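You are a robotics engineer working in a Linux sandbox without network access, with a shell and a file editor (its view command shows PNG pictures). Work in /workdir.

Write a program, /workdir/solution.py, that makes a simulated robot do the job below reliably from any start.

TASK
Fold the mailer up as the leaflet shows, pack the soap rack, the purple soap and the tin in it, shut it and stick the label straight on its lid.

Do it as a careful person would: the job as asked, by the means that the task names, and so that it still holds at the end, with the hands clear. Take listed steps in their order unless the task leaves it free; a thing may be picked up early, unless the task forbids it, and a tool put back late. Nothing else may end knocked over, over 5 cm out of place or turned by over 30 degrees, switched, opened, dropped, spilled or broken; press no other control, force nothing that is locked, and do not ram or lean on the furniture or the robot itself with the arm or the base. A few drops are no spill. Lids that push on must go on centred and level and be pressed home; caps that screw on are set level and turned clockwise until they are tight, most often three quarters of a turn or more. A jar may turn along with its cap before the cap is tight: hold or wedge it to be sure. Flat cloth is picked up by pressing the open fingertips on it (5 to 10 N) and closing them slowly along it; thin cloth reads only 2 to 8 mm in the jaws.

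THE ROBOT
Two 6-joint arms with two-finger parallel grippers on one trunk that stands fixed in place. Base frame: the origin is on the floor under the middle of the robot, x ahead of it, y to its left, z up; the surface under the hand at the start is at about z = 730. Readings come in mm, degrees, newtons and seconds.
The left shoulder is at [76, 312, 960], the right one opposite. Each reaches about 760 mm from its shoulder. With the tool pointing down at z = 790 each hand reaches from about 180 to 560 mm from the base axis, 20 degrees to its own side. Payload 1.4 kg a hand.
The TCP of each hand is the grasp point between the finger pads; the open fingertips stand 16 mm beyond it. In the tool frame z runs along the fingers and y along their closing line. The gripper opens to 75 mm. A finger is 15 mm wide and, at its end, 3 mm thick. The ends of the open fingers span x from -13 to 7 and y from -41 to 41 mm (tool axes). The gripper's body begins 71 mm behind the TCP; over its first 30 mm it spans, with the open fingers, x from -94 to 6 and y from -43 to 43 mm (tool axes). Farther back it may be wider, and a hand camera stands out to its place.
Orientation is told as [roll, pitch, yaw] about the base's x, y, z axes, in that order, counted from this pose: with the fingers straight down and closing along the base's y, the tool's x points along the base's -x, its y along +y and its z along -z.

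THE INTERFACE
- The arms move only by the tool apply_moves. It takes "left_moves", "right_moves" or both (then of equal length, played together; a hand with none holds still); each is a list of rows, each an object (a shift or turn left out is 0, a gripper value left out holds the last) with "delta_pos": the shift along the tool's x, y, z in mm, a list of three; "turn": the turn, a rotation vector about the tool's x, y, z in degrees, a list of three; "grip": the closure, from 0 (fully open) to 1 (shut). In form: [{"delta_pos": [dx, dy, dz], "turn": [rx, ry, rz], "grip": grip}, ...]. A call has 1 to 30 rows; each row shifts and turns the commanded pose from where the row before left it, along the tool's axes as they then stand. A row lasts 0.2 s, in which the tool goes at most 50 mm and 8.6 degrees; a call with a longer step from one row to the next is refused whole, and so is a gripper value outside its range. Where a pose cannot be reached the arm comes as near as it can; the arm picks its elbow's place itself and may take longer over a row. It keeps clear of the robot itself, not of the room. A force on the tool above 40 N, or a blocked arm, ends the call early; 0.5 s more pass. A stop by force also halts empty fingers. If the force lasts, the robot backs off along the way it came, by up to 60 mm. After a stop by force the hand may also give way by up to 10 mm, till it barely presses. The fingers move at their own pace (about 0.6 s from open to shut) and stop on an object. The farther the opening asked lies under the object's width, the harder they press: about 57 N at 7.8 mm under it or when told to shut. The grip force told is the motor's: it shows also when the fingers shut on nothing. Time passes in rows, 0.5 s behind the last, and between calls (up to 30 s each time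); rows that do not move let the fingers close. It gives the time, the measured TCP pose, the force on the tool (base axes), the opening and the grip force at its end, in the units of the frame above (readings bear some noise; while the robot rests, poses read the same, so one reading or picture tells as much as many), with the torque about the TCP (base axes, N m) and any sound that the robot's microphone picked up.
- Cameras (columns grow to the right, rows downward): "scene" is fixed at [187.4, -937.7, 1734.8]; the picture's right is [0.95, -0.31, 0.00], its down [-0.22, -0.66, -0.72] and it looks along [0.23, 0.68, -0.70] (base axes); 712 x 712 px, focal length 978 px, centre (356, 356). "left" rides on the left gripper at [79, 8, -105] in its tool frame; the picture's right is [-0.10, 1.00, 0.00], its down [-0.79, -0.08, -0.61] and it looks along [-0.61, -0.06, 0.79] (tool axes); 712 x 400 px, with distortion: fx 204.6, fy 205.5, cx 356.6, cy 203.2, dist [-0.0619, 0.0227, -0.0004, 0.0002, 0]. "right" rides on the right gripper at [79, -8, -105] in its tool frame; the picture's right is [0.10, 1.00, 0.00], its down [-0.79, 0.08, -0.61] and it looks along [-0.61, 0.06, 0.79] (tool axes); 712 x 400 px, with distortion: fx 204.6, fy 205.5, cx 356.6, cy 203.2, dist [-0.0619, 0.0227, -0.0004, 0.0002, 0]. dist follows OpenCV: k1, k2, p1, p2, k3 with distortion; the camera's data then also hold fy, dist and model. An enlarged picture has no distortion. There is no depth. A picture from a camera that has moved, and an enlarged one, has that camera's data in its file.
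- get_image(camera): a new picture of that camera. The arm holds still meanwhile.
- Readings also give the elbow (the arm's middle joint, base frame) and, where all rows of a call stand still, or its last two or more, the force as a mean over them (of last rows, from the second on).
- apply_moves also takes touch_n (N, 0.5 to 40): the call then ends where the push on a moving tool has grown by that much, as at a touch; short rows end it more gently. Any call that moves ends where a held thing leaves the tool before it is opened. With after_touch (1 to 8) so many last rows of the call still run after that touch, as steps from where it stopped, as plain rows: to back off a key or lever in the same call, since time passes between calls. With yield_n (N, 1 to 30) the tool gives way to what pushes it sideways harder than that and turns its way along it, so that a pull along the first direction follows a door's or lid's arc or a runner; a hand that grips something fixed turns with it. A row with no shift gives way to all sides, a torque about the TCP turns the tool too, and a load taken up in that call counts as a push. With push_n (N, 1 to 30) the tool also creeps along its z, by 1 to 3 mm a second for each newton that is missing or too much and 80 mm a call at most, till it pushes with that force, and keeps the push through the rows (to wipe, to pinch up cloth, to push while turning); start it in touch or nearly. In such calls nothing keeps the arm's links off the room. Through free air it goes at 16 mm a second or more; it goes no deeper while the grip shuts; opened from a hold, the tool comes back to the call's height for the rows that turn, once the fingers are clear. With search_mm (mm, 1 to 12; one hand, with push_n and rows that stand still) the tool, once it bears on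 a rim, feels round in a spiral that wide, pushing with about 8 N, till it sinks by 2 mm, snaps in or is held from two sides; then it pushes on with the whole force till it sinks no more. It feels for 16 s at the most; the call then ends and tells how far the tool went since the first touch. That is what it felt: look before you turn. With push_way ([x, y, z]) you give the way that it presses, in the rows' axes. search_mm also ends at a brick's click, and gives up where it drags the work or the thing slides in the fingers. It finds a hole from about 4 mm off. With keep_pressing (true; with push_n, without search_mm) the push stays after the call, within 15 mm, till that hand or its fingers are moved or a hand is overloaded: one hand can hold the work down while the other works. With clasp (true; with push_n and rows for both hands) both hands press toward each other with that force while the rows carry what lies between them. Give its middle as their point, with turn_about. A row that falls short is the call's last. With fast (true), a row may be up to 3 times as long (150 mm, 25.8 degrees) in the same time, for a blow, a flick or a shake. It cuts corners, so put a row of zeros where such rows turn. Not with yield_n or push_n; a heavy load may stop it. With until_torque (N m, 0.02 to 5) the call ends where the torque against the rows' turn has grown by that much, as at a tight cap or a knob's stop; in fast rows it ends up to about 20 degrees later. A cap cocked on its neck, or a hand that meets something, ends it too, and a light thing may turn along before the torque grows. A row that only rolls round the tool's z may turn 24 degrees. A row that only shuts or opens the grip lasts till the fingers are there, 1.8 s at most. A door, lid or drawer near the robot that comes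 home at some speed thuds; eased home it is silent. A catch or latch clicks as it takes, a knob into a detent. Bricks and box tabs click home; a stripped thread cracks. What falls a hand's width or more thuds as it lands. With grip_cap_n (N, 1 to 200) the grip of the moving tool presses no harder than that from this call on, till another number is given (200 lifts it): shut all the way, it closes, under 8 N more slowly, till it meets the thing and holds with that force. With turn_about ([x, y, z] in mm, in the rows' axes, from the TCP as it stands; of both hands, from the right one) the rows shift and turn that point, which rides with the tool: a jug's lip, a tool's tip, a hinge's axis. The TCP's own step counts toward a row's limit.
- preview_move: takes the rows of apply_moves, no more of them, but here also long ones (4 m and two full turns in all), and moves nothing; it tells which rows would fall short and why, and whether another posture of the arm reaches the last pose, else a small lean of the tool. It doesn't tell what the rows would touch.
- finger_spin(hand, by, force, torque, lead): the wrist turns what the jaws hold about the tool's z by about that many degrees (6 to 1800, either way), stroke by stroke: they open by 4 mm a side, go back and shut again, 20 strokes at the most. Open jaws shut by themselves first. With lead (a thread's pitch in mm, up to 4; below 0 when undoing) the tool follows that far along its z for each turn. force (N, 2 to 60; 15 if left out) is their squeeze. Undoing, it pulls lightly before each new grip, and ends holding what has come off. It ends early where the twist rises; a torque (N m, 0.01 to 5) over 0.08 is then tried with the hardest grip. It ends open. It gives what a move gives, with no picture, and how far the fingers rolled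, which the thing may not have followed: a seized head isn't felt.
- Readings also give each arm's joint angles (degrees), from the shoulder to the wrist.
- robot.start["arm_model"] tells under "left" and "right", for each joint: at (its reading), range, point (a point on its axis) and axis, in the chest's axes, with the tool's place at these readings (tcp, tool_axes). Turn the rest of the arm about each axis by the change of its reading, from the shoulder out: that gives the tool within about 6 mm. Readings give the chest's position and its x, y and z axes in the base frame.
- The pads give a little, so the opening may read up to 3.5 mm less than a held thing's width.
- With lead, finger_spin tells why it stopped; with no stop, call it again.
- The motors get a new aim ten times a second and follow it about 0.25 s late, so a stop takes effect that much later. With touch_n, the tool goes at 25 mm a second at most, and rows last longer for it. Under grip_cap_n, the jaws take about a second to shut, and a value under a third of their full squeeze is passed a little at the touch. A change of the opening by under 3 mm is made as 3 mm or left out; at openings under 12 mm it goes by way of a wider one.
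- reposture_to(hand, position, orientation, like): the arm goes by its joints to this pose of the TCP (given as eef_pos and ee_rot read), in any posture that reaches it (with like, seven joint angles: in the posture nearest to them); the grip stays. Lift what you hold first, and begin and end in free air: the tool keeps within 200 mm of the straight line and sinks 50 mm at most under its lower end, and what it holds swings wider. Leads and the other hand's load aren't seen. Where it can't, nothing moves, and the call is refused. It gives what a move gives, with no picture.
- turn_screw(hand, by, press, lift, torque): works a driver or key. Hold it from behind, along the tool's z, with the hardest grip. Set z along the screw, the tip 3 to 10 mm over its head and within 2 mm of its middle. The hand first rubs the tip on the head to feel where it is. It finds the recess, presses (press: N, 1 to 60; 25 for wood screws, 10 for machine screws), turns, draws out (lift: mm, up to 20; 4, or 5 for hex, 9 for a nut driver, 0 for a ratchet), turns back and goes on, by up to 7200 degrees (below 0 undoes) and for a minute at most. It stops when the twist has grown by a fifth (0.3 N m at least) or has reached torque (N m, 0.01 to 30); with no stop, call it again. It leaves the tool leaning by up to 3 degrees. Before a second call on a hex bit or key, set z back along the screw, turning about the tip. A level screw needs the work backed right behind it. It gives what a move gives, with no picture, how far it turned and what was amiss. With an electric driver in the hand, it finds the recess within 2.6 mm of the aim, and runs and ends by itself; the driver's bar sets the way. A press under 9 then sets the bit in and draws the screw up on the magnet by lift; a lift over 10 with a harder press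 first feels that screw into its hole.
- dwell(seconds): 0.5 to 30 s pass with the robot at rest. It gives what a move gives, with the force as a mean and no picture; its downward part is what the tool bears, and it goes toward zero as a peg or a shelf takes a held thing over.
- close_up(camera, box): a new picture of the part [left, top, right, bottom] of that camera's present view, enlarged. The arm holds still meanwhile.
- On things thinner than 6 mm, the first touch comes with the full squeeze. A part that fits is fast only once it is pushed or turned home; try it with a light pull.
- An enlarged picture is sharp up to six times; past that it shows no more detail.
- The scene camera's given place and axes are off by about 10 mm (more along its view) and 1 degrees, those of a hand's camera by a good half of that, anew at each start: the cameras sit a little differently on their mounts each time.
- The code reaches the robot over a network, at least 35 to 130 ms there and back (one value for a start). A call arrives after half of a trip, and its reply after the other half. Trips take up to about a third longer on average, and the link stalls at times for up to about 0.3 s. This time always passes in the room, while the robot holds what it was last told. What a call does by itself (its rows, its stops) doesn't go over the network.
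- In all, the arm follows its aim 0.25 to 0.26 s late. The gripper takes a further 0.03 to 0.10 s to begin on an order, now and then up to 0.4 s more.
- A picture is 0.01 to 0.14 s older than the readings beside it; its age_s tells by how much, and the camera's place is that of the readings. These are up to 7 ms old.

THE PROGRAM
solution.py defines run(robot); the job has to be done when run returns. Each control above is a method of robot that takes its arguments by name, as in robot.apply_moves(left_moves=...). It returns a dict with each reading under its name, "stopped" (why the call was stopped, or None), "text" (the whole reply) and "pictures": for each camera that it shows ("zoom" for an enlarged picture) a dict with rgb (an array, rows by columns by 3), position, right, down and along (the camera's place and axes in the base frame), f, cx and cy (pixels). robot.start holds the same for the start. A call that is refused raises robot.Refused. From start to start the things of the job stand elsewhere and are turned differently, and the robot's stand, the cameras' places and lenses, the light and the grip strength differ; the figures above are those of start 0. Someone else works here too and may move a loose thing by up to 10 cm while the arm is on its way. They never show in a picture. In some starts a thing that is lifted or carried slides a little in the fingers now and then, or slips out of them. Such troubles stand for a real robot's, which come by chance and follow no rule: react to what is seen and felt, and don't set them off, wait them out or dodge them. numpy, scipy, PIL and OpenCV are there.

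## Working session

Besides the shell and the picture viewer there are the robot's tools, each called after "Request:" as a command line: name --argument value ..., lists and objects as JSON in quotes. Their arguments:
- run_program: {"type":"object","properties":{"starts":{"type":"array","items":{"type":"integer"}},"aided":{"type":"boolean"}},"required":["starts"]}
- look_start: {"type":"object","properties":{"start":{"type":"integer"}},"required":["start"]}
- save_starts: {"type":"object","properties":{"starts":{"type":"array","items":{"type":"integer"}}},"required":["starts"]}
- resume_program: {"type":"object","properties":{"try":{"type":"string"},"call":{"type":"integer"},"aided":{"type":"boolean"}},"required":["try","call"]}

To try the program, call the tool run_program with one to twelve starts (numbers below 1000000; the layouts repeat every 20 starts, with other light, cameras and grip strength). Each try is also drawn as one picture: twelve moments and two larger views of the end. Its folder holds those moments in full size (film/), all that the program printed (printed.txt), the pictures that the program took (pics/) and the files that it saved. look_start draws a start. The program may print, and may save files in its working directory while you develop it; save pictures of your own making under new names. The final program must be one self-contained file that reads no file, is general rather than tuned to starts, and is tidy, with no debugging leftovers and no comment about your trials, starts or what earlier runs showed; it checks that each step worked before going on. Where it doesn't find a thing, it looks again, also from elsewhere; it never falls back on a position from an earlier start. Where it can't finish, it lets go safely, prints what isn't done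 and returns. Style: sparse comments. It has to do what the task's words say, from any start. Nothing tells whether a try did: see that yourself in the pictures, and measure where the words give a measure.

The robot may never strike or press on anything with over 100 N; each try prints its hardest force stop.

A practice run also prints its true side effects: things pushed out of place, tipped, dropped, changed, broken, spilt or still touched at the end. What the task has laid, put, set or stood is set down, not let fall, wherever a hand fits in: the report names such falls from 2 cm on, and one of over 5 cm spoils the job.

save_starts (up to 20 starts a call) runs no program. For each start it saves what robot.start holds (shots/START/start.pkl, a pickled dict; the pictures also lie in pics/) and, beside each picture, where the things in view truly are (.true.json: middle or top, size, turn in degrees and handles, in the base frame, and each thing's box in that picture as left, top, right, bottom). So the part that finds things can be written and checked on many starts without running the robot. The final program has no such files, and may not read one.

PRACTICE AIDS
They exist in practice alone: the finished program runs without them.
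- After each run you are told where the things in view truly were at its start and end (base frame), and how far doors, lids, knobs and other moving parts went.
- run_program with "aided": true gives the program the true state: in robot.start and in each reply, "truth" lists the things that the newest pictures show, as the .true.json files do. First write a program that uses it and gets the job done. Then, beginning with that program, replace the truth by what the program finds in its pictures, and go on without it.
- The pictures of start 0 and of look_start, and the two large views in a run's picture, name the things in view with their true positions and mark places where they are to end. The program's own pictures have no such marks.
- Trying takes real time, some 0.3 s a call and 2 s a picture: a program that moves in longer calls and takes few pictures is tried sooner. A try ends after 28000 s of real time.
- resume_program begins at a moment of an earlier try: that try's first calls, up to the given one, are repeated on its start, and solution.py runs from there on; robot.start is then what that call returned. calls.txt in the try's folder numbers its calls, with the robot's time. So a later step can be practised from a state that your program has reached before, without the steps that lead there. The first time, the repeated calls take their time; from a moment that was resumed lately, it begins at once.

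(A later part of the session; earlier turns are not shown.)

```bash
cd /workdir && ls dev && wc -l dev/*.py && cat mk.sh
```

```text
base.py
box.py
cal.pkl
col.py
com.py
e1.py
e10.py
e11.py
e12.py
e13.py
e14.py
e15.py
e16.py
e17.py
e18.py
e19.py
e2.py
e20.py
e21.py
e22.py
e23.py
e24.py
e25.py
e26.py
e27.py
e28.py
e29.py
e3.py
e30.py
e31.py
e32.py
e33.py
e34.py
e35.py
e36.py
e37.py
e38.py
e39.py
e4.py
e40.py
e41.py
e5.py
e6.py
e7.py
e8.py
e9.py
eng.py
geo.py
kin.py
ld.py
mont.py
opt2.py
poses.npy
rect.py
seq.py
t.py
t2.py
t3.py
t4.py
vis0.py
   31 dev/base.py
   46 dev/box.py
   32 dev/col.py
   46 dev/com.py
   21 dev/e1.py
   22 dev/e10.py
   11 dev/e11.py
   19 dev/e12.py
   10 dev/e13.py
   29 dev/e14.py
   36 dev/e15.py
   18 dev/e16.py
   27 dev/e17.py
   25 dev/e18.py
   25 dev/e19.py
   24 dev/e2.py
   13 dev/e20.py
   14 dev/e21.py
   22 dev/e22.py
   16 dev/e23.py
   24 dev/e24.py
   14 dev/e25.py
   15 dev/e26.py
   18 dev/e27.py
   20 dev/e28.py
   11 dev/e29.py
   30 dev/e3.py
   15 dev/e30.py
    3 dev/e31.py
   11 dev/e32.py
    4 dev/e33.py
    3 dev/e34.py
    6 dev/e35.py
    5 dev/e36.py
    6 dev/e37.py
    7 dev/e38.py
    5 dev/e39.py
   35 dev/e4.py
   11 dev/e40.py
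    8 dev/e41.py
   37 dev/e5.py
   23 dev/e6.py
   26 dev/e7.py
   13 dev/e8.py
   14 dev/e9.py
   89 dev/eng.py
   26 dev/geo.py
   31 dev/kin.py
   54 dev/ld.py
    5 dev/mont.py
   33 dev/opt2.py
   14 dev/rect.py
  176 dev/seq.py
   20 dev/t.py
    8 dev/t2.py
    9 dev/t3.py
   15 dev/t4.py
   47 dev/vis0.py
 1378 total
#!/bin/bash
cd /workdir/dev; cat base.py kin.py vis0.py eng.py box.py com.py seq.py $1.py > ../solution.py
```

```bash
cd /workdir && cat dev/base.py dev/kin.py dev/eng.py
```

```text
import numpy as np, cv2, json, pickle, time
from scipy.spatial.transform import Rotation as Rot
R0=np.diag([-1.,1,-1])
def rv(v): return Rot.from_rotvec(np.asarray(v,float),degrees=True).as_matrix()
def logr(R): return Rot.from_matrix(R).as_rotvec(degrees=True)
def Rof(rpy): return Rot.from_euler('xyz',rpy,degrees=True).as_matrix()@R0
def rpy(R): return Rot.from_matrix(R@R0).as_euler('xyz',degrees=True)
class Bot:
    def __init__(s,robot):
        s.r=robot; s.last=robot.start
        s.cmd={h:s.read(h) for h in('left','right')}
    def read(s,h): return np.array(s.last[h+'_eef_pos'],float),Rof(s.last[h+'_ee_rot'])
    def rows(s,h,way,step=40,turn=8):
        p,R=s.cmd[h]; out=[]
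        for w in way:
            p1,R1=np.array(w[0],float),w[1]
            v=logr(R.T@R1); n=max(1,int(np.ceil(max(np.linalg.norm(p1-p)/step,np.linalg.norm(v)/turn))))
            d=(p1-p)/n
            for i in range(n):
                row={'delta_pos':(R.T@d).tolist(),'turn':(v/n).tolist()}
                if len(w)>2: row['grip']=w[2]
                out.append(row); p=p+d; R=R@rv(v/n)
        s.cmd[h]=(p,R); return out
    def go(s,h,way,step=40,turn=8,**k):
        rows=s.rows(h,way,step,turn)
        for i in range(0,len(rows),30):
            s.last=s.r.apply_moves(**{h+'_moves':rows[i:i+30]},**k)
            if s.last['stopped']: print('STOP',s.last['stopped']); break
        p,R=s.read(h); pc,Rc=s.cmd[h]
        print(h,'cmd',pc.round(1),'off',(p-pc).round(1),logr(R@Rc.T).round(1),'F',s.last[h+'_ft_force'],'q',s.last[h+'_joint angles'])
        return s.last
SIDE={'left':1,'right':-1}
LIM=np.array([[-148,173],[-88,118],[2,175],[-88,88],[2,178],[-118,118]],float)
FORE,KINK=np.hypot(245,60),np.degrees(np.arctan2(60,245))
W45,W5T,TOFF=74.1,166.2,44.0
def fk(h,q,frames=False):
    s=SIDE[h]; R=rv([0,0,-s*q[0]]); p=np.array([60.,300*s,960]); F=[(p,R[:,2]*-s)]
    p=p+R@[20,0,0]; F.append((p,R[:,1])); R=R@rv([0,q[1],0])
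    p=p+R@[0,0,264]; F.append((p,R[:,1])); R=R@rv([0,q[2],0])
    p=p+R@[-60,0,245]; F.append((p,R[:,1])); R=R@rv([0,q[3],0])
    p=p+R@[0,0,W45]; F.append((p,-s*R[:,0])); R=R@rv([-s*(q[4]-90),0,0])
    F.append((p,-s*R[:,2])); R=R@rv([0,0,-s*q[5]])
    p=p+R@[TOFF,0,W5T]
    return (p,R,F) if frames else (p,R)
def ik(h,p,R):
    s=SIDE[h]; w=p-R@[TOFF,0,W5T]-[60,300*s,960]
    psi=np.degrees(np.arctan2(w[1],w[0])); M=rv([0,0,-psi])@R; z=M[:,2]
    b=np.degrees(np.arctan2(z[0],z[2]))%360; a5=np.degrees(np.arcsin(np.clip(-z[1],-1,1)))
    N=(rv([0,b,0])@rv([a5,0,0])).T@M; a6=np.degrees(np.arctan2(N[1,0],N[0,0]))
    r=np.hypot(w[0],w[1])-20-W45*np.sin(np.radians(b)); u=w[2]-W45*np.cos(np.radians(b)); d=np.hypot(r,u)
    c=(d*d-264**2-FORE**2)/(2*264*FORE); e=np.arccos(np.clip(c,-1,1))
    q2=np.degrees(np.arctan2(r,u)-np.arctan2(FORE*np.sin(e),264+FORE*np.cos(e))); q3=np.degrees(e)+KINK
    q=np.array([-s*psi,q2,q3,b-q2-q3,90-s*a5,-s*a6])
    margin=min((q-LIM[:,0]).min(),(LIM[:,1]-q).min(),264+FORE-d)
    return q,margin
def grav(h,q):
    p,R,F=fk(h,q,True); o=[f[0] for f in F]
    M=[(1,1.24,(o[1]+o[2])/2),(2,.85,(o[2]+o[3])/2),(3,.46,o[3]*.3+o[4]*.7),(4,.35,o[4]+R[:,2]*20),(5,.55,p+R@[-40,0,-95])]
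    return np.array([sum(np.cross(c-o[j],[0,0,-9.81*m])@F[j][1] for k,m,c in M if k>=j)/1000 for j in range(6)])
def jac(h,q):
    p,R,F=fk(h,q,True)
    return np.array([np.r_[np.cross(a,p-o)/1000,a] for o,a in F]).T
STIFF=np.array([80,80,80,10,10,10.])
class Arm:
    def __init__(s,h,st):
        s.h=h; s.off=np.zeros(6); s.sag=np.array([0,.06,.12,.6,.4,0]); s.dir=np.zeros(6); s.grip=0.
        s.update(st); s.sync()
    def update(s,st):
        s.read=(np.array(st[s.h+'_eef_pos'],float),Rof(st[s.h+'_ee_rot'])); s.q=ik(s.h,*s.read)[0]
        s.width=st[s.h+'_width']; s.force=np.array(st[s.h+'_ft_force'])
    @property
    def pose(s): return fk(s.h,s.q+s.off+s.sag*grav(s.h,s.q))
    def motor(s,p,R):
        q,m=ik(s.h,p,R); return q-s.off-s.sag*grav(s.h,q),m
    def rows(s,path):
        prev=s.aim; out=[]; warned=False
        for p,R,grip,F in path:
            q,m=s.motor(p,R); g=grav(s.h,q); J=jac(s.h,q)
            q=q+np.degrees((J[:3].T@F+J[3:].T@np.cross(R[:,2]*.016,F))/STIFF)+s.bias
            s.dir=np.clip(s.dir+(q-prev)/.06,-1,1); prev=q
            qc=q+s.dir*np.array([.25,.155*abs(g[1]),.95,.95,.75,.77])-np.array([0,.013,.1,0,.7,0])*g
            qc=np.clip(qc,LIM[:,0]+.3,LIM[:,1]-.3); qc[2]=max(qc[2],KINK+5)
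            if m<0 and not warned: warned=True; print('UNREACH',s.h,p.round(),q.round(),round(m,1))
            if m<-12: raise SystemExit('out of reach %s %s'%(p.round(),q.round()))
            pc,Rc=fk(s.h,qc); p0,R0_=s.cmd; d=R0_.T@(pc-p0); v=logr(R0_.T@Rc)
            k=min(1,49/max(np.linalg.norm(d),1e-9),8.5/max(np.linalg.norm(v),1e-9)); d*=k; v*=k
            out.append({'delta_pos':d.tolist(),'turn':v.tolist(),'grip':float(grip)}); s.cmd=(p0+R0_@d,R0_@rv(v))
            s.goal=(p,R); s.grip=grip; s.push=F
        s.aim=prev
        return out
    def path(s,way,step=25,turn=6,joints=False):
        p,R=s.goal; g=s.grip; F=s.push; out=[]
        for w in way:
            p1,R1=np.array(w[0],float),w[1]; g=w[2] if len(w)>2 else g; F1=np.array(w[3],float) if len(w)>3 else np.zeros(3)
            v=logr(R.T@R1); n=max(1,int(np.ceil(max(np.linalg.norm(p1-p)/step,np.linalg.norm(v)/turn,np.linalg.norm(F1-F)/4)-1e-6)))
            if joints:
                q0,q1=ik(s.h,p,R)[0],ik(s.h,p1,R1)[0]; T=[fk(s.h,q0+(q1-q0)*i/20) for i in range(21)]
                n=1+int(20*max(max(np.linalg.norm(b[0]-a[0])/step,np.linalg.norm(logr(a[1].T@b[1]))/turn) for a,b in zip(T,T[1:])))
                out+=[(*fk(s.h,q0+(q1-q0)*i/n),g,F1) for i in range(1,n+1)]
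            else: out+=[(p+(p1-p)*i/n,R@rv(v*i/n),g,F+(F1-F)*i/n) for i in range(1,n+1)]
            p,R,F=p1,R1,F1
        return out
    def sync(s):
        s.cmd=s.read; s.goal=s.pose; s.aim=s.q.copy(); s.bias=np.zeros(6); s.push=np.zeros(3); s.dir=np.zeros(6)
    def error(s):
        (p,R),(pg,Rg)=s.pose,s.goal
        return max(np.linalg.norm(p-pg),np.linalg.norm(logr(R@Rg.T)))
    def correct(s,gain=.8):
        cap=np.array([4,4,3,12,12,8.]); s.bias=np.clip(s.bias+gain*(s.motor(*s.goal)[0]-s.q),-cap,cap)
class Rig:
    def __init__(s,robot):
        s.r=robot; s.last=robot.start; s.arm={h:Arm(h,robot.start) for h in SIDE}; s.log=[]; s.bad=False
    def play(s,P,opts):
        s.last=s.r.apply_moves(**{h+'_moves':s.arm[h].rows(p) for h,p in P.items()},**opts)
        for a in s.arm.values(): a.update(s.last)
        why=s.last['stopped'] or ('out of reach' in s.last['text'] and s.last['text'].split('\n')[-1]) or None
        for l in s.last['text'].split('\n'):
            if 'click' in l or 'sound' in l or 'thud' in l or 'heard' in l: print('SOUND %.0f'%s.last['clock'],l[:100])
        if why:
            print('STOP',why[:60])
            for a in s.arm.values(): a.cmd=a.read
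            if 'reach' in why: raise SystemExit(why)
        return why
    def go(s,step=25,turn=6,hold=1,opts={},servo=(),chunk=30,settle=0,tol=1.5,joints=False,gain=.8,**ways):
        for h in ways:
            if h not in servo: s.arm[h].bias=np.zeros(6)
        P={h:s.arm[h].path(w,step,turn,joints) for h,w in ways.items()}; n=max(map(len,P.values()))+hold
        P={h:p+[p[-1]]*(n-len(p)) for h,p in P.items()}; i=0; stops=0
        while i<n+settle:
            part={h:p[i:i+chunk] or p[-1:] for h,p in P.items()}; why=s.play(part,opts)
            if why:
                stops+=1
                if 'held' not in why or stops>3:
                    for a in s.arm.values(): a.sync()
                    return False
                for h,a in s.arm.items(): P.setdefault(h,[(*a.goal,a.grip,a.push)]*n)
                if i<n: i+=int(np.argmin(sum(np.array([np.linalg.norm(w[0]-s.arm[h].pose[0]) for w in p]) for h,p in part.items())))
                continue
            i=min(i+chunk,n) if i<n else i+1
            if i>=n and all(s.arm[h].error()<tol for h in servo): break
            for h in servo: s.arm[h].correct(gain)
        return True
    def say(s,tag='',hs=SIDE):
        t=''
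        for h in hs:
            a=s.arm[h]; t+=' %s err%s F%s'%(h[0],(a.pose[0]-a.goal[0]).round(0).astype(int).tolist(),a.force.round().astype(int).tolist())
        T=s.last.get('truth',[]); ab=lambda n:''.join(w[0] for w in n.split()[1:]).upper()
        m=[x for x in T if x['name']=='mailer']
        print('%.0f'%s.last['clock'],tag,t.replace(', ',','),*([m[0]['centre'],m[0]['yaw']+90,m[0]['tilt']] if m else []),' '.join('%s%.0f'%(ab(x['name']),x['now']) for x in T if 'now' in x and abs(x['now'])>.6),s.last.get('sound',''))
def tool(yaw=0,lean=0,toward=0):
    a=np.radians(toward); return rv(np.array([np.sin(a),-np.cos(a),0])*lean)@rv([0,0,yaw])@R0
```

```bash
cd /workdir && cat dev/box.py dev/com.py dev/vis0.py
```

```text
def _panels():
    sym=lambda h:[*h,*[(x,-y) for x,y in h[::-1]]]
    P={'base':(None,None,None,sym([(-45.5,83.2),(45.5,83.2)])),
       'FW':('base',(-45.5,0),(0,1),sym([(-114.3,80),(-45.5,80)])),
       'BW':('base',(45.5,0),(0,-1),sym([(45.5,80),(114.5,80)])),
       'L':('BW',(114.5,0),(0,-1),sym([(114.5,72),(202.5,72)])),
       'TF':('L',(202.5,0),(0,-1),sym([(202.5,67.3),(244,67.3),(252,65.6),(259,61),(264,54),(265.7,45.3)]))}
    ear=[(49.3,80),(49.3,116.5),(53.5,120.8),(97,120.8),(112,95),(112.6,80)]
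    for n,s in (('L',1),('R',-1)):
        for k,par,y,poly in (('FE','FW',80,[(-x,y) for x,y in ear]),('BE','BW',80,ear),
            ('OW','base',83.2,[(-47,83.2),(-47,152.3),(47,152.3),(47,83.2)]),
            ('WT',n+'OW',152.3,[(-42.8,152.3),(-42.8,159),(42.8,159),(42.8,152.3)]),
            ('IW',n+'WT',159,[(-42.8,159),(-40,225),(-10,225),(-8,228.5),(8,228.5),(10,225),(40,225),(42.8,159)]),
            ('LW','L',72,[(117.7,72),(119,84),(122.3,93),(127,102),(138.6,116.5),(154.5,131.3),(175,131.3),(195.5,72)])):
            P[n+k]=(par,(0,s*y),(s,0),[(a,s*b) for a,b in poly])
    return P
PANELS=_panels()
def frames(ang,R=np.eye(3),p=np.zeros(3)):
    F={}
    for n,(par,o,ax,_) in PANELS.items():
        if par is None: F[n]=(R,p+R[:,2]*1.4); continue
        Rp,pp=F[par]; M=rv(np.array([*ax,0.])*ang.get(n,0)); o=np.array([*o,0.])
        F[n]=(Rp@M,pp+Rp@(o-M@o))
    return F
def at(F,n,x,y,z=0): return F[n][1]+F[n][0]@np.array([x,y,z],float)
FSEC=np.array([(15.5,-4,2.2),(5,-14.5,4.5),(-12,-31,8),(-22,-41,12),(-31,-50,15.5),(-44,-70,21.5),(-51,-95,25),(-66,-95,27)])[::-1]
FINGER=np.array([(x,s*np.interp(z,FSEC[:,0],FSEC[:,2]),z-16) for z in np.arange(15.5,-66,-1.5) for s in (-1,1)
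    for x in np.linspace(np.interp(z,FSEC[:,0],FSEC[:,1]),7.5,6)])
def against(F,n,x,y,R,side=-1,also=()):
    """Fingertip point at which the closed fingers just touch face `side` of panel n, tip over (x, y)."""
    Rn=F[n][0]; Q=FINGER@R.T@Rn+[x,y,0]; ins=np.zeros(len(Q),bool)
    for k in (n,*also):
        poly=np.array(PANELS[k][3],'f4'); ins|=[cv2.pointPolygonTest(poly,(float(a),float(b)),False)>=0 for a,b in Q[:,:2]]
    return at(F,n,x,y,side*(1.4+max(0,(-side*Q[ins,2]).max(initial=0))))
def pinch(F,n,x,y,head,flip=1):
    """TCP pose that holds panel n by its faces at (x, y), the fingers pointing along `head` in the flat blank."""
    z=np.array([np.cos(np.radians(head)),np.sin(np.radians(head)),0]); v=np.array([0,0,flip*1.])
    return at(F,n,x,y),F[n][0]@np.c_[np.cross(v,z),v,z]
def inside(P,poly):
    a=np.array(poly,float); b=np.roll(a,-1,0); x,y=P[:,:1],P[:,1:2]; dy=np.where(a[:,1]==b[:,1],1e-9,b[:,1]-a[:,1])
    return (((a[:,1]>y)!=(b[:,1]>y))&(x<a[:,0]+(y-a[:,1])*(b[:,0]-a[:,0])/dy)).sum(1)%2==1
def pressed(F,n,Q):
    """By how many degrees the points Q turn side flap n on from where it stands in F; None if they miss it."""
    _,(_,y0),(s,_),poly=PANELS[n]; Q=(Q-F[n][1])@F[n][0]; u=s*(Q[:,1]-y0); r=np.hypot(u,Q[:,2]); a=np.degrees(np.arctan2(Q[:,2],u)+1.4/r)
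    hit=inside(np.c_[Q[:,0],y0+s*r],poly)&(np.abs(a)<70)&(r>8)
    return a[hit].max() if hit.any() else None
def setup(robot):
    g=Rig(robot); L,Rr=g.arm['left'],g.arm['right']
    L.off=np.array([-0.28,-0.5,0.08,-0.31,-0.18,0.04]); Rr.off=np.array([0.55,-1.09,0.51,-1.26,1.86,0.91])
    for a in (L,Rr):
        a.grip=round(1-a.width/75,2)
        if robot.start['clock']>1:
            c=a.read; g.last=robot.reposture_to(hand=a.h,position=a.read[0].tolist(),orientation=rpy(a.read[1]).tolist()); a.update(g.last); a.sync(); a.cmd=c
        else: a.sync()
    def B(x,y,z):
        m=g.last['truth'][0]; return np.array([*m['centre'][:2],730])+rv([0,0,m['yaw']+90])@[x,y,z]
    return g,L,Rr,B
def tip(P,R,F=(0,0,0),gr=1): return (np.asarray(P,float)-R[:,2]*16,R,gr,F)
def drag(g,B,x):
    T=tool(0,8,0); a,b=B(62,185,0),B(62,-185,0)
    g.go(left=[tip(a+[0,0,80],T),tip(a+[0,0,15],T)],right=[tip(b+[0,0,80],T),tip(b+[0,0,15],T)])
    g.go(step=4,left=[tip(a,T)],right=[tip(b,T)])
    a[0]=b[0]=x+45
    g.go(step=10,left=[tip(a,T)],right=[tip(b,T)]); g.say('drag')
    g.go(left=[tip(a+[5,0,50],T)],right=[tip(b+[5,0,50],T)])
def ang(g,n): return ([x['now'] for x in g.last['truth'] if x['name']=='mailer '+n]+[np.nan])[0]
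def pose(g):
    m=g.last['truth'][0]; return rv([0,0,m['yaw']+90]),np.array([*m['centre'][:2],730.])
def up(z): return np.array([0,0,z],float)
NAMES={'front wall':'FW','back wall':'BW','lid':'L','tuck flap':'TF'}
NAMES.update({a+' '+b:A+B_ for a,A in (('left','L'),('right','R')) for b,B_ in (('front ear','FE'),('back ear','BE'),('outer wall','OW'),('wall top','WT'),('inner wall','IW'),('lid wing','LW'))})
ANG={"L":-27}
def true(g):
    T={x['name']:x for x in g.last['truth']}; X=np.zeros(3); Y=np.zeros(3)
    for n,x in T.items():
        if 'now' in x: ANG[NAMES.get(n[7:],n)]=x['now']
    for n,v,k in (('front wall',Y,1),('back wall',Y,-1),('left outer wall',X,1),('right outer wall',X,-1)):
        if 'mailer '+n in T: v+=k*np.array(T['mailer '+n]['axis'])
    m=T['mailer']; R=rv([0,0,m['yaw']+90])
    if m['tilt']>1 and X.any() and Y.any():
        X/=np.linalg.norm(X); Y/=np.linalg.norm(Y); u,_,v=np.linalg.svd(np.c_[X,Y,np.cross(X,Y)]); R=u@v
    if 'mailer lid' not in T:
        for n,k in (('left lid wing',1),('right lid wing',-1)):
            if 'mailer '+n in T: a=k*np.array(T['mailer '+n]['axis'])@R; ANG['L']=round((np.degrees(np.arctan2(a[2],a[0]))+90)%360-90-ANG.get('BW',90),1)
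    return dict(ANG),R,np.array(m['centre'])-R[:,2]*1.2
def local(F,n,a):
    p,R=a.pose; return ((p-F[n][1])@F[n][0]).round(1),(F[n][0].T@R[:,2]).round(2)

def wall_pose(Ry,O,s,Y,z,w,lam,mu,X=0,F=(0,0,0)):
    """inner fingertip at (Y,z), jaws w apart"""
    R=Ry@rv([0,-mu,0])@tool(0,lam,-90*s); P=O+Ry@[X,s*Y,z]+R[:,1]*s*w/2
    return tip(P,R,F,gr=1-w/75)
from scipy.optimize import least_squares
from scipy.ndimage import map_coordinates
HALF=[(-114.3,10.5),(-114.3,80),(-112.6,80),(-112,95),(-97,120.8),(-53.5,120.8),(-49.3,116.5),(-49.3,80),(-47,84),(-47,151.8),(-42.8,151.8),(-40,225),(-10,225),(-8,228.5),(8,228.5),(10,225),(40,225),(42.8,151.8),(47,151.8),(47,84),(49.3,80),(49.3,116.5),(53.5,120.8),(97,120.8),(112,95),(112.6,80),(114.5,80),(114.5,72),(117.7,72),(119,84),(122.3,93),(127,102),(138.6,116.5),(154.5,131.3),(175,131.3),(195.5,72),(203,72),(203,67.3),(244,67.3),(252,65.6),(259,61),(264,54),(265.7,45.3)]
OUT=np.array(HALF+[(x,-y) for x,y in HALF[::-1]],float)
def outline(step=5):
    P=[];N=[]
    for a,b in zip(OUT,np.roll(OUT,-1,0)):
        L=np.linalg.norm(b-a)
        if L<7.5 or (abs(a[0]+114.3)<.1 and a[1]*b[1]<0): continue
        t=(b-a)/L; n=max(1,int((L-4)/step))
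        for s in (np.arange(n)+.5)/n*(L-4)+2:
            p=a+t*s
            if 46<abs(p[0])<50 and abs(p[1])<124: continue
            P.append(p); N.append([-t[1],t[0]])
    return np.array(P),np.array(N)
class Cam:
    def __init__(s,c):
        s.c=c; s.p=np.array(c['position'],float); M=np.array([c['right'],c['down'],c['along']],float).T
        u,_,v=np.linalg.svd(M); s.R=u@v; s.rgb=c['rgb']
    def proj(s,W,p=None,R=None):
        c=s.c; d=(W-(s.p if p is None else p))@(s.R if R is None else R); z=np.maximum(d[...,2],1e-3); x=d[...,0]/z; y=d[...,1]/z
        if 'dist' in c:
            k1,k2,p1,p2,k3=c['dist']; r=x*x+y*y; g=1+r*(k1+r*(k2+r*k3))
            x,y=x*g+2*p1*x*y+p2*(r+2*x*x),y*g+p1*(r+2*y*y)+2*p2*x*y
        return np.stack([c['cx']+c['f']*x-.5,c['cy']+c.get('fy',c['f'])*y-.5],-1)
def tan(rgb):
    f=cv2.GaussianBlur(rgb.astype('f4'),(0,0),.7)
    return np.log((f[...,0]+8)/(f[...,2]+8)),f.mean(2)
def edges(cam,F,uv,nrm,rng):
    t,g=F; s=np.arange(-rng-2,rng+2.01,.5); S=uv[:,None]+nrm[:,None]*s[None,:,None]
    v=map_coordinates(t,[S[...,1],S[...,0]],order=1,cval=np.nan); lum=map_coordinates(g,[S[...,1],S[...,0]],order=1,cval=0)
    d=np.nan_to_num(v[:,:-4]-v[:,4:]); sc=s[2:-2]
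    i=np.argmax((d*(1-.3*np.abs(sc)/rng))[:,1:-1],1)+1; k=np.arange(len(uv))
    a,b,c=d[k,i-1],d[k,i],d[k,i+1]; off=sc[i]+.25*np.clip((a-c)/np.minimum(a-2*b+c,-1e-6),-2,2)
    ok=(b>.08)&(lum[k,np.minimum(i+8,len(s)-1)]>.35*lum[k,np.maximum(i-4,0)])
    return off,ok
def fitcam(cam,P,zs=(30,16,8,4,3,2)):
    X,N=outline(); c,s=np.cos(P[2]),np.sin(P[2]); M=np.array([[c,s,0],[-s,c,0]])
    W=X@M+[P[0],P[1],732.7]; NW=N@M; F=tan(cam.rgb); x=np.zeros(6)
    pose=lambda x:(cam.p+x[:3],rv(x[3:])@cam.R)
    for rng in zs:
        p,R=pose(x); W[:,2]=np.where(((p-W)*NW).sum(1)>0,730.3,732.7)
        uv=cam.proj(W,p,R); T=cam.proj(W+np.cross(NW,[0,0,1]),p,R)-uv; n=np.c_[T[:,1],-T[:,0]]; n/=np.linalg.norm(n,axis=1)[:,None]
        n*=np.sign(((cam.proj(W+NW,p,R)-uv)*n).sum(1))[:,None]
        off,ok=edges(cam,F,uv,n,rng); tg=uv+n*off[:,None]
        r=least_squares(lambda x:np.r_[((cam.proj(W[ok],*pose(x))-tg[ok])*n[ok]).sum(1),x[:3]/10,x[3:]/3],x,loss='cauchy',f_scale=rng/5); x=r.x
    return pose(x),r.fun[:-6],cam.proj(W,*pose(x)),ok
```

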